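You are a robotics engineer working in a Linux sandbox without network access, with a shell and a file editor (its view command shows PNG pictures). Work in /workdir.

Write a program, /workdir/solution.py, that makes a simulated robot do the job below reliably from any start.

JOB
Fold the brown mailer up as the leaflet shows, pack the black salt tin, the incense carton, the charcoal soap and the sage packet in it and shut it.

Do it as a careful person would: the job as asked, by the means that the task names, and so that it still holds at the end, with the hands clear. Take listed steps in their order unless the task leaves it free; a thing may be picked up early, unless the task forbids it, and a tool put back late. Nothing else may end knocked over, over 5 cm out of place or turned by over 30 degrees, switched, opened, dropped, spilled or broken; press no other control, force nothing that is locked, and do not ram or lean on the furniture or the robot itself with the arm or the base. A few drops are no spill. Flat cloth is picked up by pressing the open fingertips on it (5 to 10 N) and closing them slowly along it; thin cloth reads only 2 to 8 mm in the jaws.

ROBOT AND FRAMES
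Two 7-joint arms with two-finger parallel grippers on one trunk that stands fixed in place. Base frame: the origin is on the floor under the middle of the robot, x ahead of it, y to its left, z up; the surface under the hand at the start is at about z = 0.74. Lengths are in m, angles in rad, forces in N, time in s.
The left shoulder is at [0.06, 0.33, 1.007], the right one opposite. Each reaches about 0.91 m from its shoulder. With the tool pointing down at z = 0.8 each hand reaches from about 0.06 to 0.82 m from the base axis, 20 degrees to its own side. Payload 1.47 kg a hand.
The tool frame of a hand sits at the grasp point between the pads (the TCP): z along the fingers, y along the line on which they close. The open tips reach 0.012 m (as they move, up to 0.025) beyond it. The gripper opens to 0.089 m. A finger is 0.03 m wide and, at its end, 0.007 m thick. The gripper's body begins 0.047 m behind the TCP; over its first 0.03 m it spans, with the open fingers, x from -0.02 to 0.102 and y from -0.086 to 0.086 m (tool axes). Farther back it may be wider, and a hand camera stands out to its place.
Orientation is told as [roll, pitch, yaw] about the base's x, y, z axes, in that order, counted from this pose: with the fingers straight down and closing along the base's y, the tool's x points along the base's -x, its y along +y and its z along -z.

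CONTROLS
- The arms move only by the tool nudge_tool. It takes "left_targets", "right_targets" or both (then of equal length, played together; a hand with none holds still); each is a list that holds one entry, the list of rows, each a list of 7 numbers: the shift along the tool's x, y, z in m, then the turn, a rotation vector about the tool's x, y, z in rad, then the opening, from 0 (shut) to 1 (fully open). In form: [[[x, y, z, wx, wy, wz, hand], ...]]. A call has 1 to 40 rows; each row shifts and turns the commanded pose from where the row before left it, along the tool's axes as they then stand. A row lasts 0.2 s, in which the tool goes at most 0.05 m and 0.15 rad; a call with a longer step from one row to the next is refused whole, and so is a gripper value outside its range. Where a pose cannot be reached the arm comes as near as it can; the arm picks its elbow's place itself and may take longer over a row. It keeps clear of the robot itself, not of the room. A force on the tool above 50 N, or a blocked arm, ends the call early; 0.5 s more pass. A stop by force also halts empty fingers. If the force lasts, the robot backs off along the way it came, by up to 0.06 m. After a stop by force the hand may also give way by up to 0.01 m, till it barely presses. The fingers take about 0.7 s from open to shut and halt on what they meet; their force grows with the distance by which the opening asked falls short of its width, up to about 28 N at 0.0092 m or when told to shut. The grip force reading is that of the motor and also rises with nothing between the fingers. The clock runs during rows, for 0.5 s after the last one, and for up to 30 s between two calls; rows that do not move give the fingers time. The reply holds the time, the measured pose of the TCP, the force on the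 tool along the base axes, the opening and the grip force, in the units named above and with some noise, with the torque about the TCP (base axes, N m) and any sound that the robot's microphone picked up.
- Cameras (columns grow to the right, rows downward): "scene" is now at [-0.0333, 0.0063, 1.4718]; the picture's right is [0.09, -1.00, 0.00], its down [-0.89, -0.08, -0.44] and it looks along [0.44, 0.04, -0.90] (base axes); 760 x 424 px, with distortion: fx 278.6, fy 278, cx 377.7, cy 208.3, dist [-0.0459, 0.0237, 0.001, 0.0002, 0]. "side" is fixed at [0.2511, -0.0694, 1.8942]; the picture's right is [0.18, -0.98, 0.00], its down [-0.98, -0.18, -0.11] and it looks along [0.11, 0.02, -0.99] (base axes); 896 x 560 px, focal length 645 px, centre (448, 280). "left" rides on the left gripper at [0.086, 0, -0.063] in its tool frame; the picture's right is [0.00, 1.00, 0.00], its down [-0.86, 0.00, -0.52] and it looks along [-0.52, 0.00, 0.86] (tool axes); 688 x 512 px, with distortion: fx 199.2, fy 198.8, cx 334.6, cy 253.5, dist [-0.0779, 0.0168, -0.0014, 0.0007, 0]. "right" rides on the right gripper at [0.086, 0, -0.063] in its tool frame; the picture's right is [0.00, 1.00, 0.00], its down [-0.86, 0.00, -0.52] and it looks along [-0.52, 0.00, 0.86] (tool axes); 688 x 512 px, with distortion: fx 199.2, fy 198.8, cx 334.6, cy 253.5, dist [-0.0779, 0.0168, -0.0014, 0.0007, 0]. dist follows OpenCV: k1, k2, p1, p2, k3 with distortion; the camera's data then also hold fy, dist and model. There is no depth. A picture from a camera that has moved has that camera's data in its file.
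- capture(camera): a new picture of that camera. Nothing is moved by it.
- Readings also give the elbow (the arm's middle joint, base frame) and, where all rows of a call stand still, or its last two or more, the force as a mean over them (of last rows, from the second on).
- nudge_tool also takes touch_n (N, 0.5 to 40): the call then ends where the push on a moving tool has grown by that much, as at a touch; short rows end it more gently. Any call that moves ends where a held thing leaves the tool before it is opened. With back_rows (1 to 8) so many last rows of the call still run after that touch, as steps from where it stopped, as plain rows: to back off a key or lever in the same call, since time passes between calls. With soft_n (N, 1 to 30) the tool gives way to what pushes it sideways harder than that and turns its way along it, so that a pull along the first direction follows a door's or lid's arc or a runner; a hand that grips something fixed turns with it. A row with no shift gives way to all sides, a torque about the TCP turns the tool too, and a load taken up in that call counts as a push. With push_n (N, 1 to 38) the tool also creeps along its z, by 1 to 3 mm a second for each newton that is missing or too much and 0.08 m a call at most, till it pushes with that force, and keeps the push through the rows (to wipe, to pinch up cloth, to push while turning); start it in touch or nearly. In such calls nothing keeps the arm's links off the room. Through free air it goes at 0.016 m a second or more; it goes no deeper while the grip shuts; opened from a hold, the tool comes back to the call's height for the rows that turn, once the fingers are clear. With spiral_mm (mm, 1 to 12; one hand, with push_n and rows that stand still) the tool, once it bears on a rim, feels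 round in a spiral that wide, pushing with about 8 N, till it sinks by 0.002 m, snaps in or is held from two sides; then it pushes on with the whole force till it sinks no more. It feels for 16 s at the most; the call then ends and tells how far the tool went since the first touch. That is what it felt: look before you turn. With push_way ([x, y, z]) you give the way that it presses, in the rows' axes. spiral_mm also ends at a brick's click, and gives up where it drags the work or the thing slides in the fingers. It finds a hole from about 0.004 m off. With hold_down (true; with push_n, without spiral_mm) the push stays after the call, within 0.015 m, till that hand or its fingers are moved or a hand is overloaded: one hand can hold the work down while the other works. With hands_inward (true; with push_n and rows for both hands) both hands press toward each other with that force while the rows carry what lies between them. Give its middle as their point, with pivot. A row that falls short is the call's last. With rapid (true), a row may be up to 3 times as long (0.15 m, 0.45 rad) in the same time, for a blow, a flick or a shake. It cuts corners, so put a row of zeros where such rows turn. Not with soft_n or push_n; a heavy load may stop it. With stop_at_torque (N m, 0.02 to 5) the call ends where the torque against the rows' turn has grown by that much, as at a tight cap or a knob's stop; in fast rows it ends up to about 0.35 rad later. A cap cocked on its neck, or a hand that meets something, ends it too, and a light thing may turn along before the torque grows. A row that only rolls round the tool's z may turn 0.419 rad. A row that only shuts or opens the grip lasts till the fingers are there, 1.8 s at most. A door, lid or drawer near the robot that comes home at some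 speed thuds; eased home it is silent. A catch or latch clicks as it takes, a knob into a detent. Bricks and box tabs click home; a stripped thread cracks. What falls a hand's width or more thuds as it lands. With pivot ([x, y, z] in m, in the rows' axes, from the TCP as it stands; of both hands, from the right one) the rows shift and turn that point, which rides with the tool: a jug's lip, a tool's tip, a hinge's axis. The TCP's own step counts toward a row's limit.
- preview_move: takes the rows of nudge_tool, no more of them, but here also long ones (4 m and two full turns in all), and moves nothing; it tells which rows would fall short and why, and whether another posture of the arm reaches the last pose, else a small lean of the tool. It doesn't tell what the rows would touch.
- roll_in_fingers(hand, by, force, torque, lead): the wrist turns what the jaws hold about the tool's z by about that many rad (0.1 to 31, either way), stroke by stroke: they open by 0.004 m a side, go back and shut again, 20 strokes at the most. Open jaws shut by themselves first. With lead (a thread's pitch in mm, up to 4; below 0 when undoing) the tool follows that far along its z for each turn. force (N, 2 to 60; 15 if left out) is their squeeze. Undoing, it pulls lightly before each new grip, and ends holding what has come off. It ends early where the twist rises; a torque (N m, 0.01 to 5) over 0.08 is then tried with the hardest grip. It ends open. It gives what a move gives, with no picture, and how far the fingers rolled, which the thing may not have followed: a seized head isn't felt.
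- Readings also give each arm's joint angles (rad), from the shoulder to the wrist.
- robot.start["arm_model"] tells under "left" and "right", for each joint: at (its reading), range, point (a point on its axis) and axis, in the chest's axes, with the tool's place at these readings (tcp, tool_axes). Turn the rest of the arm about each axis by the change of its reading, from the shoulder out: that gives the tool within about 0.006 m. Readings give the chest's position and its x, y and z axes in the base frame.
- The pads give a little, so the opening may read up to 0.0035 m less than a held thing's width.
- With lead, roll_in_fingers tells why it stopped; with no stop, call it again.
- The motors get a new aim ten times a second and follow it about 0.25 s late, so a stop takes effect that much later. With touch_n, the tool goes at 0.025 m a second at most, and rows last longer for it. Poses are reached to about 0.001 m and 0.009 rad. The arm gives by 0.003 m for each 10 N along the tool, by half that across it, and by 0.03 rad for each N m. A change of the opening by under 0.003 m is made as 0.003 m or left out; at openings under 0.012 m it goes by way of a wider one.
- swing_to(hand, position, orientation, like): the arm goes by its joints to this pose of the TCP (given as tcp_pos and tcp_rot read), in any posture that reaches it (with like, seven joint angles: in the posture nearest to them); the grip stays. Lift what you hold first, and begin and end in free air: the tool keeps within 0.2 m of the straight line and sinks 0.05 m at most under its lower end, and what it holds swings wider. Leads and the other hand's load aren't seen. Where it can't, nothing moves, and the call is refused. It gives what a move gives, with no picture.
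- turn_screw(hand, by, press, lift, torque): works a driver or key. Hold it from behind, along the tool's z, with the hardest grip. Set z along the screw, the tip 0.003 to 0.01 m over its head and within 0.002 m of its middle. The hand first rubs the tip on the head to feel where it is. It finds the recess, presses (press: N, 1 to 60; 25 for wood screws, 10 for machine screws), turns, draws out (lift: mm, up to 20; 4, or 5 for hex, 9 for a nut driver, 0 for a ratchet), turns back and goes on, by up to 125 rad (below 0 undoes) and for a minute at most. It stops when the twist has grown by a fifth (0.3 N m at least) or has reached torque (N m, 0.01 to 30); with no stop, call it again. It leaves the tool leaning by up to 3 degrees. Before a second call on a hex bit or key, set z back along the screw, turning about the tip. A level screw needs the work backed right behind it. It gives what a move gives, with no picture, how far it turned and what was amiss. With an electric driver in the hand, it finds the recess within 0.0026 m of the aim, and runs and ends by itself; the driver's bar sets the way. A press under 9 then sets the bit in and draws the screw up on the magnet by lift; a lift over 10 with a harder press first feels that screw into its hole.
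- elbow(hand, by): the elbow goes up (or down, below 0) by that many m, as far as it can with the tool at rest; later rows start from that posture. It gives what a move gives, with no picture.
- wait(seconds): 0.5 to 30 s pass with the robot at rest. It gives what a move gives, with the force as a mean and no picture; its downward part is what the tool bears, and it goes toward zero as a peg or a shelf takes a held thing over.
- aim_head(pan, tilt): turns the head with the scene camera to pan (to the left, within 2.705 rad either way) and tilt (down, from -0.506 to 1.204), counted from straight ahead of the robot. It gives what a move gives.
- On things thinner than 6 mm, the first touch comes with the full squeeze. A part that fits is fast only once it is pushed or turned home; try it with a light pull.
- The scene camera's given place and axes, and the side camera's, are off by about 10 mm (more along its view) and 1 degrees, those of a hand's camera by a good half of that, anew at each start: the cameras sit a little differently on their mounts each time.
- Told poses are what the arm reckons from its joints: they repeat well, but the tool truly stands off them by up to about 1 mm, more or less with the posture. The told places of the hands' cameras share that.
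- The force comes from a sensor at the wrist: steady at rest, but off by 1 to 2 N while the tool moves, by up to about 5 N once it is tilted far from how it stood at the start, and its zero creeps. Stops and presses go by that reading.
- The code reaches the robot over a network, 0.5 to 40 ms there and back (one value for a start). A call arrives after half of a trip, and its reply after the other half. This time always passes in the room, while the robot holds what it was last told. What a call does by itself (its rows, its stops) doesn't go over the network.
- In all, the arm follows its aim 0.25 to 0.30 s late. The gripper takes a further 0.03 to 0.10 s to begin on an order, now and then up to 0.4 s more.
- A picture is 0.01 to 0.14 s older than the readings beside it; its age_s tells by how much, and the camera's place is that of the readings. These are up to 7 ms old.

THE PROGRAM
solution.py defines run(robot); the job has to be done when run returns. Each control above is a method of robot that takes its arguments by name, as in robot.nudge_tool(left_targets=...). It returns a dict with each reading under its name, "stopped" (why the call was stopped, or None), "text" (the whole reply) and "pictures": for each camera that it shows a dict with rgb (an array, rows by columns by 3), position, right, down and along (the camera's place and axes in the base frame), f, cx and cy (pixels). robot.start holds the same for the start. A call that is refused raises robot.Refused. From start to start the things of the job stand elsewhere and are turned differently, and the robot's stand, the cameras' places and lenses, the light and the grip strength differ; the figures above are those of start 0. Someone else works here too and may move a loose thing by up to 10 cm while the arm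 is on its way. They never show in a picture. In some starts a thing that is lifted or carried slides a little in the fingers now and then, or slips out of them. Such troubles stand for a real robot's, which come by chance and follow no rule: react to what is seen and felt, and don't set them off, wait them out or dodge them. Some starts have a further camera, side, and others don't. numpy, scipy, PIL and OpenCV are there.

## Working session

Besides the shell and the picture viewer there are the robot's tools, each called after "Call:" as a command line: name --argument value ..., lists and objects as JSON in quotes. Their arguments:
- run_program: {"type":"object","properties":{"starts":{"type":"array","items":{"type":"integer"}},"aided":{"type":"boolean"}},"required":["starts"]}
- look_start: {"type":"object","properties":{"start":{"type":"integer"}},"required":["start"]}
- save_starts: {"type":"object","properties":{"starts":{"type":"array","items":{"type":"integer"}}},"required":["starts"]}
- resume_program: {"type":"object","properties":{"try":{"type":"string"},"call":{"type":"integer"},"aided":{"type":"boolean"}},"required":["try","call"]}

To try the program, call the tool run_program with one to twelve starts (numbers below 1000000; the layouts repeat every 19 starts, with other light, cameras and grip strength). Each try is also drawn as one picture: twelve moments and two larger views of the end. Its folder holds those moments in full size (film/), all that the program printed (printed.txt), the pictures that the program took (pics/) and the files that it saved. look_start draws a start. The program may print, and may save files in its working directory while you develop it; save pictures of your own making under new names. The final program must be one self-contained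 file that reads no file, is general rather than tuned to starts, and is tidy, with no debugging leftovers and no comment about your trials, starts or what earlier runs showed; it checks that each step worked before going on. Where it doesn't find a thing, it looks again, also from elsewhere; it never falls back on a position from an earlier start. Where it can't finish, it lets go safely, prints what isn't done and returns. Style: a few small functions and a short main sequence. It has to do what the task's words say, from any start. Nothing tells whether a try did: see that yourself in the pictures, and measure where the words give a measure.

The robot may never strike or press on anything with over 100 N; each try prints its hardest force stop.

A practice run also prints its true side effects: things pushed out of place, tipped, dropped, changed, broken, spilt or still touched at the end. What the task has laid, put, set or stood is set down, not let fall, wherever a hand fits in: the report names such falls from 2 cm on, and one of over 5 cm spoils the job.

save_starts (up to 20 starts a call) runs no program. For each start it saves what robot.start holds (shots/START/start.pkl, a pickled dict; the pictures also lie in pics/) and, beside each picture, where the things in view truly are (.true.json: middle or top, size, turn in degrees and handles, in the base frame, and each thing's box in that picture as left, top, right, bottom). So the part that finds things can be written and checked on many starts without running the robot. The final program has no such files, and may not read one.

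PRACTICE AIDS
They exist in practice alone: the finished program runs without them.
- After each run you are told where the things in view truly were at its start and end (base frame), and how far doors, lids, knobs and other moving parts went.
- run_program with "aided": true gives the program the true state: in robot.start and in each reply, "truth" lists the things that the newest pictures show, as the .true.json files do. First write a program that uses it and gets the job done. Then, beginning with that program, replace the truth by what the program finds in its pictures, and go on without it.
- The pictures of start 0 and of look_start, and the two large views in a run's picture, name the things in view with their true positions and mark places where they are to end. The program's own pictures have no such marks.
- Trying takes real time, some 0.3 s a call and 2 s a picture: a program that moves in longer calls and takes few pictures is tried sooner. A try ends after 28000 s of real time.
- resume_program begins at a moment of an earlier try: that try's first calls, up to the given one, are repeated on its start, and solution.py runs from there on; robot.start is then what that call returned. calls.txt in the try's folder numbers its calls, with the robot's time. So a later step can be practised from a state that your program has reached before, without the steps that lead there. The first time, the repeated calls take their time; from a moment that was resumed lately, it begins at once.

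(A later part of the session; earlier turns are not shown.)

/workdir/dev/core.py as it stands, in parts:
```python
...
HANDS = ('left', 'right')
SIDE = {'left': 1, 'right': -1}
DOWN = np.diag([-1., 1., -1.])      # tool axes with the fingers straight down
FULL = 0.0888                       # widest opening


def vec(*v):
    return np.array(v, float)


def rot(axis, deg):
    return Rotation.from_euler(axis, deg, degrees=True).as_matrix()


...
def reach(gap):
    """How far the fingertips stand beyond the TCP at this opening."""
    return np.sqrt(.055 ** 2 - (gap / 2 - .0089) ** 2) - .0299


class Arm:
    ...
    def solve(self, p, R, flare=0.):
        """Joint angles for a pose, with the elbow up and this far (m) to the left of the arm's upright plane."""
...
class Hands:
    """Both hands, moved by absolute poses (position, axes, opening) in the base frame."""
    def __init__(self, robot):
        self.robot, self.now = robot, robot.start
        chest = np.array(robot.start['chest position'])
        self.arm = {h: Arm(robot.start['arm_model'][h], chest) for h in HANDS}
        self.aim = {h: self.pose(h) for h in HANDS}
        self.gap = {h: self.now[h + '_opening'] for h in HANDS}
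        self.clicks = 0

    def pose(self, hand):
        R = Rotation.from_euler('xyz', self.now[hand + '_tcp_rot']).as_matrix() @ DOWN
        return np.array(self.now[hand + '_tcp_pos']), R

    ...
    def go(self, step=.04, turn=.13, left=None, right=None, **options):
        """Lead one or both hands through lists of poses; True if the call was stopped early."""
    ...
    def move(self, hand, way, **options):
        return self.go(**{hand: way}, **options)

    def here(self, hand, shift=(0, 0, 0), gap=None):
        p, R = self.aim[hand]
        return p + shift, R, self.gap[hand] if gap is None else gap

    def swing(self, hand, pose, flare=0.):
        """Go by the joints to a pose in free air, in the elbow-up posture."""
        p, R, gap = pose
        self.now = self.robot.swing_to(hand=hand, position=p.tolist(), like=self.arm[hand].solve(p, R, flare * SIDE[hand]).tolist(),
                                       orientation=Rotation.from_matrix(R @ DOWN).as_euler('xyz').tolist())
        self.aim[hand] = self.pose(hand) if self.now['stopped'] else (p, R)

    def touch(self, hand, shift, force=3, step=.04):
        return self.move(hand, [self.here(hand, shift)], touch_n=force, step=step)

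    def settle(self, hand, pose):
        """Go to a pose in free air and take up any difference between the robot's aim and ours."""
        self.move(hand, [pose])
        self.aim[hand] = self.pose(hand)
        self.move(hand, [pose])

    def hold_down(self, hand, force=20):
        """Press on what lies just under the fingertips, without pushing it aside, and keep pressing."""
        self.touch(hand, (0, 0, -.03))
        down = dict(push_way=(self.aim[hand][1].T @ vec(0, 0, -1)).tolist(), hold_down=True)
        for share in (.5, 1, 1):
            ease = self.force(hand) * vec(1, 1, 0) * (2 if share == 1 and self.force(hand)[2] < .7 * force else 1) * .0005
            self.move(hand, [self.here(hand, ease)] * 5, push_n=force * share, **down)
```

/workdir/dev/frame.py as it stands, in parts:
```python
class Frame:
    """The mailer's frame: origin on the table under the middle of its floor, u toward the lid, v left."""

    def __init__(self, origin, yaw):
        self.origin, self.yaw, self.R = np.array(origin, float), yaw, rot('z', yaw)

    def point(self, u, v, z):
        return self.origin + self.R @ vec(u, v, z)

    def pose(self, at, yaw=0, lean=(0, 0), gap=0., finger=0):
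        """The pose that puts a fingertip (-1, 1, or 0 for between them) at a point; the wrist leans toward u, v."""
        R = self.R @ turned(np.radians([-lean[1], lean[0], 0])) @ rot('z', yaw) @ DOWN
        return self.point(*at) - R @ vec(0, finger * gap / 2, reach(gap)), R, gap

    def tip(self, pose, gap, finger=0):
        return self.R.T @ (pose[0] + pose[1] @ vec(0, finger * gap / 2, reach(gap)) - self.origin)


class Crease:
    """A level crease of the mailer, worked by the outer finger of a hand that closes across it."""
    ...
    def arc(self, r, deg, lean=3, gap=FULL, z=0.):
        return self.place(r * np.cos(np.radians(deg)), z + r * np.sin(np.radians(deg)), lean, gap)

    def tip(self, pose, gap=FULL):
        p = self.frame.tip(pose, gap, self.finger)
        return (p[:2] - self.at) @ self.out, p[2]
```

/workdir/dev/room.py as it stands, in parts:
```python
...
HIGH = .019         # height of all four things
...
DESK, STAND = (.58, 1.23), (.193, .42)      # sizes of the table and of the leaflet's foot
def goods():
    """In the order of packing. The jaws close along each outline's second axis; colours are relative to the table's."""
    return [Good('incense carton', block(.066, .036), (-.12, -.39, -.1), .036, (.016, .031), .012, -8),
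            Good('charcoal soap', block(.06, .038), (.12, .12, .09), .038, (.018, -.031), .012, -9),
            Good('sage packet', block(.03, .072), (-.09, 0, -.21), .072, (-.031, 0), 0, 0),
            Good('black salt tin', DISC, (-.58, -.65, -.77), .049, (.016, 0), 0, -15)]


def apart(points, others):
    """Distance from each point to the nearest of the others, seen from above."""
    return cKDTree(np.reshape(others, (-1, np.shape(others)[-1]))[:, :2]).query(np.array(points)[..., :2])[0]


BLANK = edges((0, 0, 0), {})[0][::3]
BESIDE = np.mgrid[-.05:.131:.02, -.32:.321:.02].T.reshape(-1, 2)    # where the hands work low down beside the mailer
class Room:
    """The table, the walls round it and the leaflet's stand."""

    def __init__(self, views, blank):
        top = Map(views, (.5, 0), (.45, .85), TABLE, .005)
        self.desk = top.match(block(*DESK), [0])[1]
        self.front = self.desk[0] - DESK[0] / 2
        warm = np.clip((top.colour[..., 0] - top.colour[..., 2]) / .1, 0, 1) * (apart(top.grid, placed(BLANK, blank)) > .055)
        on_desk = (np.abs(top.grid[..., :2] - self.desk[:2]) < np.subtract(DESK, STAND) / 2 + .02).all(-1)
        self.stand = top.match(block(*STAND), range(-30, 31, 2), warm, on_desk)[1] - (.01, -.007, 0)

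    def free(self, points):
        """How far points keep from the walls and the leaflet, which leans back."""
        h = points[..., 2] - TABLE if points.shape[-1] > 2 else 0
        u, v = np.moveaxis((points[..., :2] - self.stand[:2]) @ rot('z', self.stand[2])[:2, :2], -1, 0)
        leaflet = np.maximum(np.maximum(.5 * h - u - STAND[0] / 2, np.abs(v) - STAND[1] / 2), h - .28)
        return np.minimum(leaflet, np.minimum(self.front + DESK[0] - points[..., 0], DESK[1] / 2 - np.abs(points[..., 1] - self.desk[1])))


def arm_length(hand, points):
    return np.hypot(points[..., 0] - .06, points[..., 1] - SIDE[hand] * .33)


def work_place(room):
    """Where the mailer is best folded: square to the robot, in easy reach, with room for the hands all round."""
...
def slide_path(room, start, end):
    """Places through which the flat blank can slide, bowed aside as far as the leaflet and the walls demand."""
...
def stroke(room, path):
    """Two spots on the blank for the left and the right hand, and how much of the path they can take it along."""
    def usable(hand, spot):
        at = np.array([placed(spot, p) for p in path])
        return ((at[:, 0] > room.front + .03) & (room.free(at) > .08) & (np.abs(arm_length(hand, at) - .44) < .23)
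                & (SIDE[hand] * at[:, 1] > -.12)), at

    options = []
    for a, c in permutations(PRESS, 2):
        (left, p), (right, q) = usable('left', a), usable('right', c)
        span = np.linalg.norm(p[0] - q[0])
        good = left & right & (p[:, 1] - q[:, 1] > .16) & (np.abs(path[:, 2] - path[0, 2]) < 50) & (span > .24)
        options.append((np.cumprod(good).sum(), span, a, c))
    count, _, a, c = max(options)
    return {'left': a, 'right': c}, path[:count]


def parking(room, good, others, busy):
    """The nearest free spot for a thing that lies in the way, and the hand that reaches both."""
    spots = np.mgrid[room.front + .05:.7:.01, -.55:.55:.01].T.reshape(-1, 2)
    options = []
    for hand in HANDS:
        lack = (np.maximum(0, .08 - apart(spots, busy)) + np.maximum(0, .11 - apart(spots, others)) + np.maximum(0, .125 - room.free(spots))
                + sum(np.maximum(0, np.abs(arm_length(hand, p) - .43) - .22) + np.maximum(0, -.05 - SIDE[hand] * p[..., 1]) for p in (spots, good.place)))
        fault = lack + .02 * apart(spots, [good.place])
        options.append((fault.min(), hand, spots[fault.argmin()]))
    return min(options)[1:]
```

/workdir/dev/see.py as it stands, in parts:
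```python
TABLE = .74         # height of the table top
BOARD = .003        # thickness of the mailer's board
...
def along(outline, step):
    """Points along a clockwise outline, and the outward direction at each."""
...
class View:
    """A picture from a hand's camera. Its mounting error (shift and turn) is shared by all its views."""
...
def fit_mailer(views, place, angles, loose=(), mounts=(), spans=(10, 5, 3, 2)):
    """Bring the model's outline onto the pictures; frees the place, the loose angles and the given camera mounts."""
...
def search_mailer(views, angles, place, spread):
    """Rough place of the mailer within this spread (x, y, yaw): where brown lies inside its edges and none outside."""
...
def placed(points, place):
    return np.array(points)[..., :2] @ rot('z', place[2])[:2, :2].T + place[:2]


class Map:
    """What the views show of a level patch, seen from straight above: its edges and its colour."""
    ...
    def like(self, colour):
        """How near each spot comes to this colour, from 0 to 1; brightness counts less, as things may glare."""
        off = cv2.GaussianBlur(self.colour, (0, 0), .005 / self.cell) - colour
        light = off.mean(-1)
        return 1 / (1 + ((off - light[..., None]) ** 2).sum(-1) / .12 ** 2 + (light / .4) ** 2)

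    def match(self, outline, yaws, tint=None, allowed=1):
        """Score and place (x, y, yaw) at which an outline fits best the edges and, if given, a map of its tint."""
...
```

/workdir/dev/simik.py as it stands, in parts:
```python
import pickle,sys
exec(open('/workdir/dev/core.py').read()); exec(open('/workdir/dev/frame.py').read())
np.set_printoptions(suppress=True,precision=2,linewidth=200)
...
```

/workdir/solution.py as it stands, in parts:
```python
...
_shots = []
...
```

View /workdir/tmp/m.png

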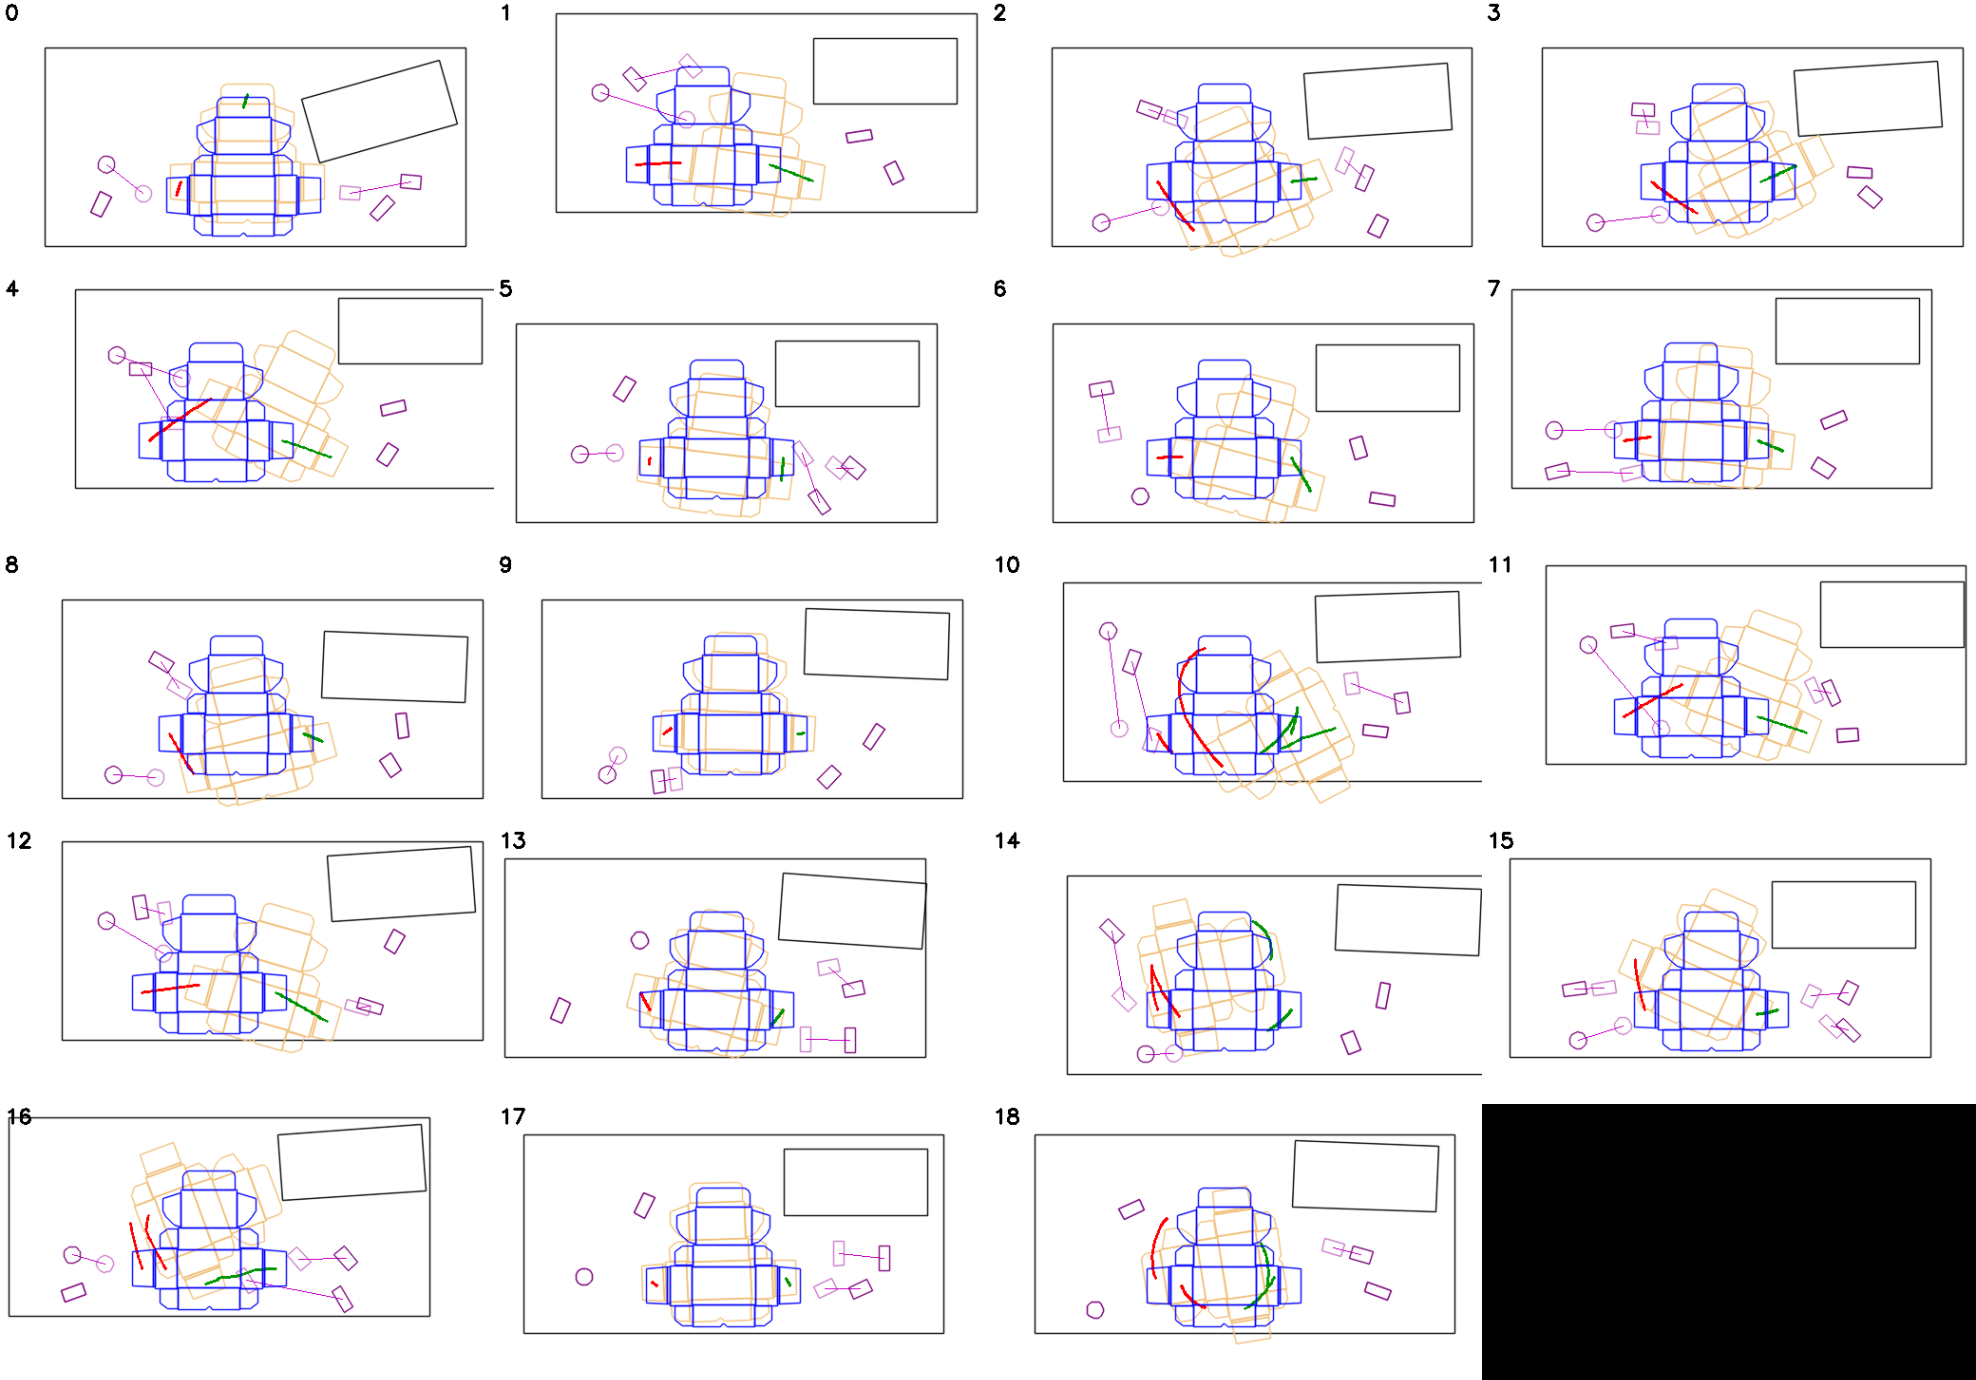

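```bash
cd /workdir
mkdir -p dev/f; cd dev; cp core.py frame.py see.py room.py f/; cd f; python3 - <<'E'
s=open('core.py').read()
s=s.replace('''SIDE = {'left': 1, 'right': -1}
''','''SIDE = {'left': 1, 'right': -1}
OTHER = {'left': 'right', 'right': 'left'}
OUT = {'left': -90, 'right': 90}    # yaw at which a hand's camera is on its outer side
''')
s=s.replace('''def vec(*v):''','''class Stuck(Exception):
    """A step did not work."""


def vec(*v):''')
s=s.replace('''        self.clicks = 0

''','''        self.mount = {h: np.zeros(6) for h in HANDS}
        self.clicks = 0

    def view(self, hand):
        return View(self.robot.capture(camera=hand)['pictures'][hand], self.mount[hand])

''')
s=s.replace('''    def hold_down(''','''    def rise(self, hand, to):
        """Straight up till the TCP is at this height."""
        for _ in range(3):
            lack = to - self.pose(hand)[0][2]
            if lack > .005:
                self.move(hand, [self.here(hand, (0, 0, lack))])
                self.aim[hand] = self.pose(hand)

    def hold_down(''')
open('core.py','w').write(s)
s=open('frame.py').read()
s=s.replace('''    """The mailer's frame: origin on the table under the middle of its floor, u toward the lid, v left."""

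    def __init__(self, origin, yaw):
        self.origin, self.yaw, self.R = np.array(origin, float), yaw, rot('z', yaw)

    def point(self, u, v, z):
        return self.origin + self.R @ vec(u, v, z)
''','''    """Axes u, v, z at a place (x, y, yaw) on the table."""

    def __init__(self, place):
        self.place = np.array(place, float)

    @property
    def R(self):
        return rot('z', self.place[2])

    def point(self, u, v, z):
        return vec(*self.place[:2], TABLE) + self.R @ vec(u, v, z)
''').replace("reach(gap)) - self.origin)","reach(gap)) - self.point(0, 0, 0))")
open('frame.py','w').write(s)
s=open('room.py').read()
s=s.replace('''    def __init__(self, views, blank):
        top =''','''    def __init__(self, views, blank):
        self.goods = goods()
        top =''').replace('"""The table, the walls round it and the leaflet\'s stand."""','"""The table, the walls round it, the leaflet\'s stand and the things to be packed."""')
s=s.replace('''

def arm_length''','''
    def find(self, good, views, centre=None, half=.15, z=TABLE + HIGH):
        """Look for a thing's top on the whole table or round a spot; its place, or None."""
        centre, half = (self.desk, np.divide(DESK, 2)) if centre is None else (centre, (half, half))
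        top = Map(views, centre, half, z, .0025)
        score, place = top.match(good.outline, [0] if good.round else range(0, 180, 10), top.like(good.colour) ** 2, self.free(top.grid) > .02)
        if score < .1:
            return None
        top = Map(views, place, (.06, .06), z, .0007)
        return top.match(good.outline, [0] if good.round else place[2] + np.arange(-8, 9, 2), None, apart(top.grid, [place]) < .008)[1]


def arm_length''')
s=s.replace("def parking(room, good, others, busy):","def parking(room, good, busy):").replace("    options = []\n    for hand in HANDS:\n        lack","    others, options = [g.place for g in room.goods if g is not good], []\n    for hand in HANDS:\n        lack")
open('room.py','w').write(s)
E
cat > mailer.py <<'E'


class Mailer(Frame):
    """The mailer as last seen: its origin is under the middle of its floor, u points to the lid, v to the left."""

    def __init__(self, b, place):
        super().__init__(place)
        self.b, self.angles = b, {}

    def look(self, expected=()):
        """Take a picture with each hand and bring the place and the folded creases up to date."""
        self.angles.update(expected)
        views = [self.b.view(h) for h in HANDS]
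        self.place, self.angles, _, _ = fit_mailer(views, self.place, self.angles, list(self.angles))


def survey(b):
    """Pictures of the whole table from both hands, each turned four ways."""
    views = []
    for hand in HANDS:
        b.rise(hand, TABLE + .38)
    for x, y, z, yaw in ((.36, .22, .39, 15), (.38, .25, .36, 90), (.36, .22, .29, 180), (.34, .18, .27, 270)):
        for hand in HANDS:
            b.swing(hand, Frame((0, 0, 0)).pose((x, SIDE[hand] * y, z), SIDE[hand] * yaw, (0, 0), FULL))
        views += [b.view(h) for h in HANDS]
    return views


def calibrate(b, views):
    """Find the flat blank, and from its known shape how the cameras sit on the hands."""
    place = search_mailer(views[:2], {}, vec(.45, 0, 0), vec(.24, .4, 176))
    return fit_mailer(views, place, {}, mounts=list(b.mount.values()), spans=(12, 8, 4, 2, 2))[0]


def home(b, hand, M, yaw=None, over=.12):
    """Take a hand up and out to its own side, open it and set its posture afresh."""
    b.rise(hand, TABLE + over)
    p, R, gap = M.pose((-.03, SIDE[hand] * .26, .2), OUT[hand] if yaw is None else yaw, (0, 0), FULL)
    if abs(b.now[hand + '_joint angles'][6]) > 2:
        b.move(hand, [b.here(hand, (0, 0, max(0, p[2] - b.aim[hand][0][2])), gap)])
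    else:
        b.move(hand, [(p, b.aim[hand][1], gap)])
    b.swing(hand, (p, R, gap))


def slide(b, spots, path, force=9):
    """Press on the blank with both hands and take it along a path."""
    def poses(places, z):
        return {h: [Frame((*placed(spots[h], p), 0)).pose((0, 0, z[h]), -SIDE[h] * 45) for p in places] for h in HANDS}

    for height in (.2, .02):
        b.go(**poses(path[:1], dict.fromkeys(HANDS, height)))
    b.go(**poses(path[:1], dict.fromkeys(HANDS, -.005)), touch_n=3)
    z = {h: Frame(path[0]).tip(b.pose(h), 0)[2] for h in HANDS}
    for _ in range(3):
        z = {h: z[h] - (force - b.force(h)[2]) * .0004 for h in HANDS}
        b.go(**poses(path[[0] * 3], z))
    b.go(**poses(path, z), step=.01)
    b.go(**poses(path[-1:], dict.fromkeys(HANDS, .2)))


def make_room(b, M, room):
    """Slide the blank to where it can be folded, and first put aside what lies in the way."""
    work = Frame(work_place(room))
    for _ in range(14):
        off = np.hypot(*(M.place - work.place)[:2]) > .01 or abs((M.place[2] + 180) % 360 - 180) > 3
        path = slide_path(room, M.place, work.place) if off else M.place[None]
        busy = np.vstack([placed(BLANK, p) for p in path] + [placed(BESIDE, path[-1])])
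        in_the_way = [g for g in room.goods if apart(g.place, busy) < .06]
        if in_the_way:
            park(b, room, in_the_way[0], busy)
        elif off:
            for hand in HANDS:
                home(b, hand, work)
            spots, path = stroke(room, path)
            if len(path) < 2:
                break
            slide(b, spots, path)
            for hand in HANDS:
                home(b, hand, work)
            M.place = search_mailer([b.view(h) for h in HANDS], {}, path[-1], vec(.1, .1, 32))
            M.look()
        else:
            return
    raise Stuck('there is no room to fold the mailer')
E
cat > pack.py <<'E'


GRIP = .011         # height of the fingertips over the foot of a thing that they hold
BODY = vec(*[(x, s * y, z) for s in (1, -1) for x, y, z in (        # corners of a hand and its camera, in tool axes
    (.105, .022, -.056), (.018, .086, -.045), (-.018, .086, -.045), (.037, .05, -.077), (-.058, .02, -.077), (-.04, .05, -.077))])


def grip_pose(good, place, z, gap):
    return Frame(place).pose((-good.ahead, 0, z), 0, (good.lean, 0), gap)


def best_grip(b, room, good, hand, spots=()):
    """The thing's place with the yaw at which the hand is freest, there and at any further spots."""
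    others = [placed(along(g.outline, .01)[0], g.place) for g in room.goods if g is not good and g.place is not None] or [(0, 0)]

    def fault(yaw):
        total = .005 * abs((SIDE[hand] * yaw + 140) % 360 - 180) / 180
        for spot in (good.place, *spots):
            p, R, gap = grip_pose(good, (*spot[:2], yaw), GRIP, min(good.width + .03, FULL))
            tips = p + vec(*[(x, y, .02) for x in (-.015, 0, .015) for y in (-gap / 2 - .006, gap / 2 + .006)]) @ R.T
            total += (max(0, .025 - room.free(np.vstack([tips, p + BODY @ R.T])).min()) + max(0, .015 - apart(tips, np.vstack(others)).min())
                      + .1 * max(0, abs(b.arm[hand].solve(p, R)[6]) - 2.8))
        return total

    return vec(*good.place[:2], min(good.place[2] + np.arange(0, 360, 20 if good.round else 180), key=fault))


def pick(b, room, good, hand, spots=()):
    """Look at a thing from close by, grip it and lift it a little; returns the place of the grip."""
    wide = min(good.width + .03, FULL)
    for _ in range(5):
        place = best_grip(b, room, good, hand, spots)
        b.rise(hand, TABLE + .21)
        b.swing(hand, grip_pose(good, place, .2, FULL))
        b.move(hand, [grip_pose(good, place, .09, FULL)])
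        seen = room.find(good, [b.view(hand)], place)
        if seen is None:
            raise Stuck(f'the {good.name} is not to be seen')
        good.place = seen
        turn = 0 if good.round else (seen[2] - place[2] + 90) % 180 - 90
        if np.hypot(*(seen - place)[:2]) > .015 or abs(turn) > 12:
            continue
        place = vec(*seen[:2], place[2] + turn)
        b.move(hand, [grip_pose(good, place, .035, wide)])
        if b.move(hand, [grip_pose(good, place, GRIP, wide)], touch_n=6):
            continue
        b.move(hand, [grip_pose(good, place, GRIP, gap) for gap in [good.width + .004] + [good.width - .003] * 5])
        b.move(hand, [grip_pose(good, place, .04, good.width - .003)], step=.015)
        return place
    raise Stuck(f'the {good.name} could not be picked up')


def set_down(b, good, hand, place, floor=0.):
    """Lower a held thing till it stands, let go and rise."""
    b.move(hand, [grip_pose(good, place, floor + GRIP + .01, b.gap[hand])], step=.02)
    b.move(hand, [grip_pose(good, place, floor + GRIP - .001, b.gap[hand])], step=.002, touch_n=4)
    b.move(hand, [b.here(hand, gap=good.width + .005)] * 4)
    b.move(hand, [grip_pose(good, place, z, good.width + .005) for z in (.035, .09)], step=.01)


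def park(b, room, good, busy):
    hand, spot = parking(room, good, busy)
    place = vec(*spot, pick(b, room, good, hand, [spot])[2])
    b.move(hand, [grip_pose(good, place, .04, b.gap[hand])], step=.02)
    set_down(b, good, hand, place)
    good.place = place


def spread(b, hand, M):
    """Push the carton and the soap apart by opening the fingers between them, to make room for the tin."""
    def at(z, gap):
        return M.pose((.016, 0, z), 0, (-14, 0), gap)

    b.move(hand, [at(.05, 0)] * 4)
    b.move(hand, [at(.013, g) for g in (0, *np.arange(.004, .063, .004), .062, .062, .062, .055)] + [at(.09, .05)], step=.01)


def pack(b, M, room, good):
    hand = 'left' if good.place[1] > M.place[1] else 'right'
    s = SIDE[hand]
    pick(b, room, good, hand)
    gap = b.gap[hand]
    b.move(hand, [b.here(hand, (0, 0, .09))], step=.02)
    b.swing(hand, M.pose((-.04, s * .24, .13), s * 30, (good.lean, 0), gap))
    place = vec(*placed(good.spot, M.place), M.place[2])
    b.move(hand, [M.pose((-.025, s * .08, .1), 0, (good.lean, 0), gap), grip_pose(good, place, .09, gap)], step=.03)
    M.look()
    set_down(b, good, hand, vec(*placed(good.spot, M.place), M.place[2]), BOARD)
    good.place = None
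    if 'soap' in good.name:
        spread(b, hand, M)
    b.move(hand, [M.pose((-.03, 0, .13), 0, (-8, 0), b.gap[hand])])
    b.move(hand, [b.here(hand, gap=FULL)] * 2)
    M.look()
    home(b, hand, M, s * 40)
E
cat > fold.py <<'E'


def hold(b, hand, M, u, v, lean=(0, 0), gap=0., over=.05, yaw=None):
    """Hold the mailer down on the table at a flat spot."""
    def at(z):
        return M.pose((u, v, z), OUT[hand] if yaw is None else yaw, lean, gap)

    b.move(hand, [at(over)])
    b.settle(hand, at(.025))
    b.move(hand, [at(.012)])
    b.hold_down(hand, 35)
    M.look()


def pry_once(b, hand, c, length, top, push, gap=.04):
    """Press a pad on the edge of a flat flap and lift it by friction; True if it held."""
    lean = np.degrees(.0042 / gap)
    b.move(hand, [c.place(length + .01, .04, lean, gap)])
    b.settle(hand, c.place(length + .01, .008, lean, gap))
    b.touch(hand, (0, 0, -.02))
    z = c.tip(b.pose(hand), gap)[1]
    out, r, dz = c.frame.R @ np.r_[c.out, 0], length, 0
    for _ in range(8):
        b.move(hand, [c.place(r, z + dz, lean, gap)] * 3, step=.004)
        force, lifted = b.force(hand), c.tip(b.pose(hand), gap)[1] - z
        if abs(push - force @ out) < .15 * push and lifted < .0004:
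            break
        r -= np.clip(push - force @ out, -5, 5) * .0007
        dz -= lifted if lifted > .0002 else -.0003 * max(0, force[2] - 1)
    for deg in np.linspace(0, top, int(top / 6) + 1)[1:]:
        b.move(hand, [c.arc(r, deg, lean, gap, z + dz)] * 3, step=.004)
        felt = b.force(hand) @ (out * np.cos(np.radians(deg)) + vec(0, 0, np.sin(np.radians(deg))))
        if felt < .25 * push:
            break
        r -= np.clip(push - felt, -2, 2) * .0007
    b.move(hand, [c.arc(r + .002, deg * .6, lean, gap, z + dz), c.arc(length + .012, deg / 3, lean, gap, z)], step=.005)
    return felt >= .25 * push


def pry(b, hand, c, length, top, push):
    if not any(pry_once(b, hand, c, length, top, push) for _ in range(4)):
        raise Stuck('a flap would not lift')


def sweep(c, table, first, last, z=.001):
    """Poses along a table of (angle, radius, lean) about a crease."""
    deg, r, lean = np.array(table).T
    return [c.arc(np.interp(t, deg, r), t, np.interp(t, deg, lean), FULL, z) for t in np.linspace(first, last, int(abs(last - first) / 5) + 1)]


def front_wall(b, M):
    hold(b, 'right', M, .018, -.045, (20, 0))
    pry(b, 'left', Crease(M, (-.0563, -.03), (-1, 0), -90), .0632, 40, 11.5)
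    M.look({'front': 15})
    c = Crease(M, (-.0563, .068), (-1, 0), -90)
    b.move('left', [c.place(.08, .02, 12)])
    b.settle('left', c.place(.075, .004, 12))
    table = [(0, .057, 12), (20, .054, 12), (45, .048, 12), (70, .045, 12), (160, .045, 12)]
    b.move('left', sweep(c, table, 0, 0, .003), step=.005)
    b.move('left', sweep(c, table, 0, 146, .003) + sweep(c, table, 146, 146, .003) * 15 + sweep(c, table, 146, 65, .003), step=.01)
    home(b, 'left', M)
    M.look({'front': 81, 'left front ear': -6, 'right front ear': -6})


def back_wall(b, M):
    b.rise('right', TABLE + .05)
    hold(b, 'right', M, .15, -.005, (-15, 0))
    b.move('left', [M.pose((.27, .13, .08), -90, (0, 0), .04)])
    pry(b, 'left', Crease(M, (.229, .025), (1, 0), -90), .056, 32, 11.5)
    M.angles['tuck'] = 10
    b.rise('right', TABLE + .05)
    b.move('right', [M.pose((.09, -.02, .04), 90, (0, 0), .05), M.pose((.02, -.12, .04), 90, (0, -8), .05)])
    hold(b, 'right', M, 0, -.19, (0, -8), .05, over=.04)
    c = Crease(M, (.0563, 0), (1, 0), -90)
    b.move('left', [c.place(.24, .03, 6)])
    b.settle('left', c.place(.24, .002, 6))
    table = [(0, .224, 6), (10, .222, 8), (30, .218, 15), (50, .213, 15), (80, .201, 12), (110, .199, 5), (180, .199, 5)]
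    b.move('left', sweep(c, table, 0, 0), step=.005)
    b.move('left', sweep(c, table, 0, 149) + sweep(c, table, 149, 149) * 25 + sweep(c, table, 149, 72), step=.02)
    home(b, 'left', M, over=.28)
    M.look({'back': 81, 'lid': 1, 'left back ear': -3, 'right back ear': -3})


def back_ear(b, hand, M):
    """Reach in from the side, under the lid's wing, and draw the ear round with the far finger."""
    s = SIDE[hand]
    way = [M.pose((u, s * v, z), OUT[hand], (back, s * out), .025, s) for u, v, z, back, out in (
        (.07, .2, .1, -12, 35), (.086, .175, .045, -12, 35), (.086, .135, .021, -12, 35), (.056, .135, .021, -12, 35), (.04, .13, .02, -12, 32),
        (.028, .118, .019, -10, 20), (.022, .102, .017, -10, 8), (.021, .088, .016, -10, 0), (.023, .077, .016, -10, -3), (.0305, .069, .016, -10, -3))]
    b.move(hand, way[:1])
    b.settle(hand, way[1])
    b.move(hand, way[2:] + way[-1:] * 12 + way[-2:-6:-1], step=.008)
    b.move(hand, [M.pose((.02, s * .15, .03), OUT[hand], (-10, s * 20), .025, s), M.pose((0, s * .18, .1), OUT[hand], (-5, s * 10), .025, s)])
    home(b, hand, M)
    M.look({hand + ' back ear': 83})


def front_ear(b, hand, M):
    """Push the ear round with shut fingers, low down so that the wall isn't tipped over."""
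    s = SIDE[hand]

    def at(deg, z=.011):
        r, a = np.interp(deg, (-40, 0), (.05, .04)), np.radians(deg)
        return M.pose((r * np.sin(a) - .063, s * (.0898 + r * np.cos(a)), z), s * 10,
                      (np.interp(deg, (30, 70), (-8, 0)), s * np.interp(deg, (0, 45), (0, 12))))

    b.swing(hand, at(-40, .18))
    b.settle(hand, at(-40, .07))
    b.move(hand, [at(t) for t in [*range(-40, 121, 8), *[121] * 12, *range(115, 30, -8)]], step=.012)
    home(b, hand, M)
    M.look({hand + ' front ear': 83})


def side_up(b, hand, M):
    """Raise a side wall, with the other hand on the mailer's floor."""
    s, other = SIDE[hand], OTHER[hand]

    def at(d, z):
        return M.pose((-.025, s * (.0932 + d), z), 180, (np.interp(d, (0, .1), (-8, 0)), s * 12))

    home(b, other, M, -s * 40, over=.17)
    b.move(other, [M.pose((-.01, -s * .05, .17))])
    hold(b, other, M, -.003, -s * .03, over=.1, yaw=0)
    b.swing(hand, M.pose((-.02, s * .26, .17), 180, (0, 0), .04))
    pry(b, hand, Crease(M, (-.012, s * .1564), (0, s), 180), .0693, 55, 6)
    b.move(hand, [at(.16, .03)])
    b.settle(hand, at(.142, .004))
    way = [at(d, z) for d, z in ((.128, .004), (.122, .013), (.114, .024), (.1, .04), (.08, .06), (.055, .08), (.03, .092), (.005, .098), (-.02, .097))]
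    b.move(hand, way + way[-1:] * 10, step=.008)
    b.move(hand, [at(d, z) for d, z in ((.005, .098), (.05, .085), (.12, .06), (.13, .16))], step=.01)
    home(b, hand, M)
    home(b, other, M, over=.17)
    M.look({hand + ' wall': 46, hand + ' rim': 25, hand + ' lining': 0})


def hold_ears(b, hand, M, push=11):
    """Draw the front and back walls upright by the slanted ends of the ears on this side, and keep them so."""
    def at(deg, dz, v=.091):
        a = np.radians(deg)
        return M.pose((0, SIDE[hand] * v, .0665 * np.cos(a) + dz), OUT[hand], (-2, 0), 2 * (.0503 - .0665 * np.sin(a)))

    b.move(hand, [at(18, .1, .07), at(18, .03, .07), at(18, .02)])
    b.settle(hand, at(18, .014))
    b.touch(hand, (0, 0, -.025), 3)
    dz = b.pose(hand)[0][2] - at(18, 0)[0][2]
    for deg in (18, 18, 22, 26, 30, 34, 38, 41):
        dz -= np.clip(push - b.force(hand)[2], -5, 6) * .0004
        b.move(hand, [at(deg, dz)] * 3)
    b.move(hand, [b.here(hand)] * 6, push_n=14, hold_down=True)
    M.look({'front': 88, 'back': 88})


def roll_in(b, hand, M):
    """Draw a side wall's lining over the ears, pinch it down into the box and press till its tabs click."""
    s = SIDE[hand]

    def at(d, z, gap, yaw=0):
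        return M.pose((-.008, s * (.0932 + d), z), s * yaw, (0, 0), gap, -s)

    b.swing(hand, at(.135, .18, .03, 40))
    b.settle(hand, at(.135, .06, .03, 40))
    b.move(hand, [at(.08, .082, .03, 30), at(.04, .102, .035, 15)], step=.01)
    b.clicks = 0
    b.move(hand, [at(d, z, gap) for d, z, gap in (
        (.01, .112, .04), (-.015, .112, .04), (-.03, .104, .045), (-.038, .09, .045), (-.038, .076, .045), (-.036, .062, .044),
        (-.036, .05, .04), (-.036, .037, .039), (-.032, .022, .035), (-.027, .011, .03))], step=.004)
    b.move(hand, [at(.0015 - g, .008 + .15 * g, g) for g in np.arange(.026, .008, -.001)])
    b.move(hand, [at(-.008, .009, .008)] * 4 + [at(-.0115, .009, .016)] + [at(-.0185, .009, .03)] * 4)
    b.rise(hand, TABLE + .11)
    b.settle(hand, at(-.004, .08, 0))
    b.hold_down(hand, 20)
    if not b.clicks:
        raise Stuck(f'the {hand} wall did not lock')
    M.angles.update({name: 90 for name in ('front', 'back', *(f'{hand} {p}' for p in ('wall', 'rim', 'lining', 'front ear', 'back ear')))})


def fold_up(b, M):
    for hand in HANDS:
        home(b, hand, M)
    front_wall(b, M)
    back_wall(b, M)
    back_ear(b, 'left', M)
    front_ear(b, 'left', M)
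    home(b, 'right', M)
    hold(b, 'left', M, 0, .19, (0, 8), .05, over=.04)
    back_ear(b, 'right', M)
    front_ear(b, 'right', M)
    home(b, 'left', M)
    for hand in HANDS:
        side_up(b, hand, M)
    hold_ears(b, 'right', M)
    roll_in(b, 'left', M)
    home(b, 'right', M, over=.17)
    M.look()
    roll_in(b, 'right', M)
    for hand in HANDS:
        home(b, hand, M, over=.17)
    M.look()
E
cat > shut.py <<'E'


def hold_wall(b, hand, M):
    def at(z):
        return M.pose((-.03, SIDE[hand] * .09, z), SIDE[hand] * 5, (-8, 0))

    home(b, hand, M, SIDE[hand] * 40)
    b.move(hand, [at(.12)])
    b.settle(hand, at(.08))
    b.hold_down(hand, 35)
    M.look()


def fold_wing(b, hand, M):
    """Push a wing of the upright lid round, a little farther each time, till it stays square to the lid."""
    s, name = SIDE[hand], hand + ' wing'

    def at(deg, z=.122):
        a, r = np.radians(deg), np.interp(deg, (0, 60), (.045, .042))
        give = np.interp(deg, (-30, 0, 30, 90, 150), (0, .008, .008, 0, -.007))
        return M.pose((.0563 - give - r * np.sin(a), s * (.082 + r * np.cos(a)), z), OUT[hand], (np.interp(deg, (20, 130), (0, -18)), s * 45))

    hold_wall(b, OTHER[hand], M)
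    b.swing(hand, at(-40, .22))
    b.settle(hand, at(-40))
    b.move(hand, [at(t) for t in np.arange(-40, 45, 8)], step=.012)
    for last in (126, 132, 138, 144):
        if b.move(hand, [at(t) for t in [*np.linspace(45, last, 14), *[last] * 12, *np.linspace(last, 45, 10)]], step=.012, touch_n=16):
            raise Stuck(f'the {name} is caught')
        M.look({name: last - 45})
        if M.angles[name] > 85:
            break
    b.move(hand, [at(45, .2)])
    for hand in HANDS:
        home(b, hand, M)
    M.look()


def tuck_pose(M, lid, tuck, press=.002):
    """The pose that holds the lid and its tuck flap at these angles: on the flap's edge at first, then on its face."""
    def on_flap(down, out):
        a, c = np.radians(lid), np.radians(lid + tuck)
        return vec(.0563 - .1095 * np.sin(a) - down * np.sin(c) + out * np.cos(c), .0647 + .1095 * np.cos(a) + down * np.cos(c) + out * np.sin(c))

    lean = np.interp(lid + tuck, (100, 150), (0, -10))
    if lid + tuck <= 90:
        u, z = on_flap(.056, .0015) + (.0017, -press)
    else:
        u, z = on_flap(.04, .0015 - press) + .0143 * vec(-np.cos(np.radians(lean)), np.sin(np.radians(lean)))
    return M.pose((u, 0, z), 0, (lean, 0), .03)


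def back_stop(b, M):
    """Set the left fingertips behind the box, so that it can't be pushed away."""
    def at(u, v, z):
        return M.pose((u, v, z), 175, (30, 22))

    b.swing('left', at(.09, .22, .15))
    b.move('left', [at(.095, .17, .05)])
    b.settle('left', at(.09, 0, .035))
    b.move('left', [at(.071, 0, .035)], step=.01)
    return [at(.09, 0, .035), at(.095, .17, .05), at(.09, .22, .15)]


def shut(b, M):
    """Fold the tuck flap, ease the lid's crease, lead the flap in behind the front wall and press the lid home."""
    way_out = back_stop(b, M)
    M.look()
    b.swing('right', M.pose((-.03, -.2, .27), -20, (0, 0), .03))
    b.settle('right', tuck_pose(M, 1, 10, -.02))
    b.move('right', [tuck_pose(M, 1, 10, -.005)])
    b.touch('right', (0, 0, -.012), 4)
    way = [(1, 10), (3, 75), (50, 80), (69, 82), (53, 86), (54, 104), (59, 106), (64, 110), (68, 109)]
    for p, q in zip(way, way[1:]):
        if b.move('right', [tuck_pose(M, *x) for x in np.linspace(p, q, 10)], step=.008, touch_n=25):
            raise Stuck('the lid is caught')
    b.move('right', [b.here('right', M.R @ vec(-.01, 0, .002))], step=.003)
    M.look({'lid': 66, 'tuck': 105})
    if M.angles['lid'] < 58:
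        raise Stuck('the tuck flap did not go in')
    b.move('right', [M.pose((-.085, 0, .14), 0, (-10, 0), .03), M.pose((-.03, 0, .14), 0, (0, 0), .03)])
    b.move('right', [M.pose((-.035, 0, z), 0, (0, 0), .03) for z in (.1, .061)], touch_n=12)
    b.move('left', way_out)
    for hand in HANDS:
        home(b, hand, M, over=.17)
    M.look({'lid': 90, 'tuck': 90})
E
cat > main.py <<'E'


def run(robot):
    b = Hands(robot)
    views = survey(b)
    M = Mailer(b, calibrate(b, views))
    room = Room(views, M.place)
    for good in room.goods:
        good.place = room.find(good, views)
    make_room(b, M, room)
    M.place = calibrate(b, survey(b))
    fold_up(b, M)
    for good in room.goods:
        pack(b, M, room, good)
    for hand in HANDS:
        fold_wing(b, hand, M)
    shut(b, M)
E
cat > hook.py <<'E'

import json, time, pickle, sys
np.set_printoptions(suppress=True, precision=3, linewidth=200)
_log = open('log.txt', 'w'); _shots = open('shots.pk', 'wb'); _calls = open('calls.pk', 'wb')
def print(*a):
    _log.write(' '.join(str(x) for x in a) + '\n'); _log.flush()
TH, STATE = {}, {'n': 0, 'shots': 0, 'step': ''}
def _who():
    f, out = sys._getframe(2), []
    while f and f.f_code.co_name != 'run':
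        if f.f_code.co_name[0] not in '_<' and f.f_code.co_name not in ('go', 'move', 'view', 'look', 'call'): out.append(f.f_code.co_name)
        f = f.f_back
    return '/'.join(out[::-1][-3:])
def _name(n): return {'front wall': 'front', 'back wall': 'back', 'tuck flap': 'tuck'}.get(n, n).replace('outer wall', 'wall').replace('wall top', 'rim').replace('inner wall', 'lining').replace('lid wing', 'wing')
class Loud:
    def __init__(self, robot): self.robot, self.start = robot, robot.start
    def __getattr__(self, name):
        def call(**k):
            STATE['n'] += 1
            r = getattr(self.robot, name)(**k)
            if name == 'capture':
                p = dict(r['pictures'][k['camera']]); rgb = p.pop('rgb'); T = {t['name']: t for t in r.get('truth') or []}; TH.update(T); STATE.setdefault('fresh', {}).update(T)
                pickle.dump(dict(tag=_who(), hand=k['camera'], pic=p, png=cv2.imencode('.png', rgb)[1], truth=r.get('truth'), n=STATE['n'], now=STATE.get('now'),
                                 mount=STATE['b'].mount.get(k['camera'], np.zeros(6)).copy()), _shots); _shots.flush(); STATE['shots'] += 1
            elif 'chest axes' in r['text']:
                STATE['now'] = {k: v for k, v in r.items() if k.startswith(('left', 'right', 'time'))}
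                pickle.dump(dict(n=STATE['n'], who=_who(), call=name, args=k, **STATE['now']), _calls); _calls.flush()
                for e in r['text'].split('chest axes')[1].split('\n')[1:]:
                    if not e.startswith(('head pan', 'stops so')) and 'changed by as much' not in e and not ('touch_n' in k and 'touch' in e and 'touch' in _who()) and 'push_n' not in k or 'click' in e:
                        print('  #%d %s: %s' % (STATE['n'], _who(), e[:150]))
            return r
        return call
_init = Hands.__init__
def _hands(self, robot):
    STATE['b'] = self; _init(self, Loud(robot))
Hands.__init__ = _hands
_go = Hands.go
def _loud_go(self, *a, **k):
    r = _go(self, *a, **k)
    if r and 'limit' in self.now['stopped']: raise RuntimeError(self.now['stopped'])
    for h in HANDS:
        if k.get(h) and 'rise' not in _who() and 'settle' not in _who():
            e = 1000 * (self.pose(h)[0] - self.aim[h][0])
            if np.abs(e).max() > 6 and np.abs(self.force(h)).max() < 3: print('  SHORT', STATE['n'], _who(), h, self.pose(h)[0], np.round(e, 1), self.now[h + '_joint angles'])
    return r
Hands.go = _loud_go
def true_state(T):
    A = {_name(n[13:]): t['now'] for n, t in T.items() if 'now' in t}; m = T.get('brown mailer')
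    return m and vec(*m['centre'][:2], (m['yaw'] + 270) % 360 - 180), A
def _short(n): return ''.join(w[0] for w in n.split()) if ' ' in n and n.split()[1] != 'wing' else n[0] + 'g' if ' ' in n else n
CHEAT = False
_look = Mailer.look
def _loud_look(self, *a, **k):
    STATE['fresh'] = {}; before = (self.place.copy(), dict(self.angles)); r = _look(self, *a, **k); n = STATE['n']
    if CHEAT and TH:
        for cam in ('side', 'scene'):
            if cam in self.b.robot.start['pictures'] or cam == 'scene' and 'brown mailer' not in STATE['fresh']:
                self.b.robot.capture(camera=cam); break
    p, A = true_state(STATE['fresh'])
    pickle.dump(dict(look=n, who=_who(), before=before, args=a, place=self.place.copy(), angles=dict(self.angles), true=(p, A), mount={h: m.copy() for h, m in self.b.mount.items()}), _calls); _calls.flush()
    e = None if p is None else (self.place - p + (0, 0, 180)) % (1e9, 1e9, 360) - (0, 0, 180) if 0 else np.r_[(self.place - p)[:2] * 1e3, (self.place[2] - p[2] + 180) % 360 - 180]
    changed = [k for k in sorted(A) if abs(A[k] - before[1].get(k, 0)) > 3 or abs(A[k] - self.angles.get(k, 0)) > 4]
    print(n, _who(), self.place if e is None else 'e' + str(np.round(e, 1)), ' '.join('%s=%.0f/%.0f' % (_short(k), A[k], self.angles.get(k, 0)) for k in changed))
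    if CHEAT:
        if e is not None and (np.abs(e[:2]).max() > 2.5 or abs(e[2]) > 1.3): self.place = p; print('    cheat')
        self.angles.update({k: v for k, v in A.items() if k in self.angles or abs(v) > 2})
    return r
Mailer.look = _loud_look
_find = Room.find
def _loud_find(self, good, *a, **k):
    r = _find(self, good, *a, **k); t = TH.get(good.name)
    if t and r is not None:
        print(STATE['n'], 'find', good.name, 'e', np.round(np.r_[(r[:2] - t['centre'][:2]) * 1e3, 0 if good.round else (r[2] - t['yaw'] + (0 if 'sage' in good.name else 90)) % 180 - 90], 1))
    else: print(STATE['n'], 'find', good.name, r)
    return r
Room.find = _loud_find
def _noted(name):
    f = globals()[name]
    def _w(*a, **k):
        r = f(*a, **k); b = STATE['b']
        if name == 'calibrate': p = true_state(TH)[0]; print(STATE['n'], 'calibrate', r, p is not None and np.round((r - p) * (1e3, 1e3, 1), 1), [np.round(m * (1e3, 1e3, 1e3, 57, 57, 57), 1) for m in b.mount.values()])
        if name == 'pick': print(STATE['n'], 'pick', a[2].name, a[3], r, b.now[a[3] + '_opening'], b.now[a[3] + '_gripper_force'])
        if name == 'slide': print(STATE['n'], 'slide', a[1], a[2][0], a[2][-1])
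        if name == 'pry_once' and not r: print(STATE['n'], 'pry slipped')
        if name == 'work_place': print('work', r, 'desk', a[0].desk, 'stand', a[0].stand)
        return r
    globals()[name] = _w
for _n in ('calibrate', 'pick', 'slide', 'pry_once', 'work_place'): _noted(_n)
E
echo "CHEAT = True" > cheat.py
cat > ../mkf.sh <<'E'
#!/bin/bash
cd /workdir/dev/f; cat core.py frame.py see.py room.py mailer.py pack.py fold.py shut.py main.py "$@" > /workdir/solution.py; python3 -m py_compile /workdir/solution.py && echo ok
E
chmod +x ../mkf.sh; ../mkf.sh hook.py cheat.py; python3 -m pyflakes /workdir/solution.py 2>&1 | head
```

```text
ok
python3.13: No module named pyflakes
```

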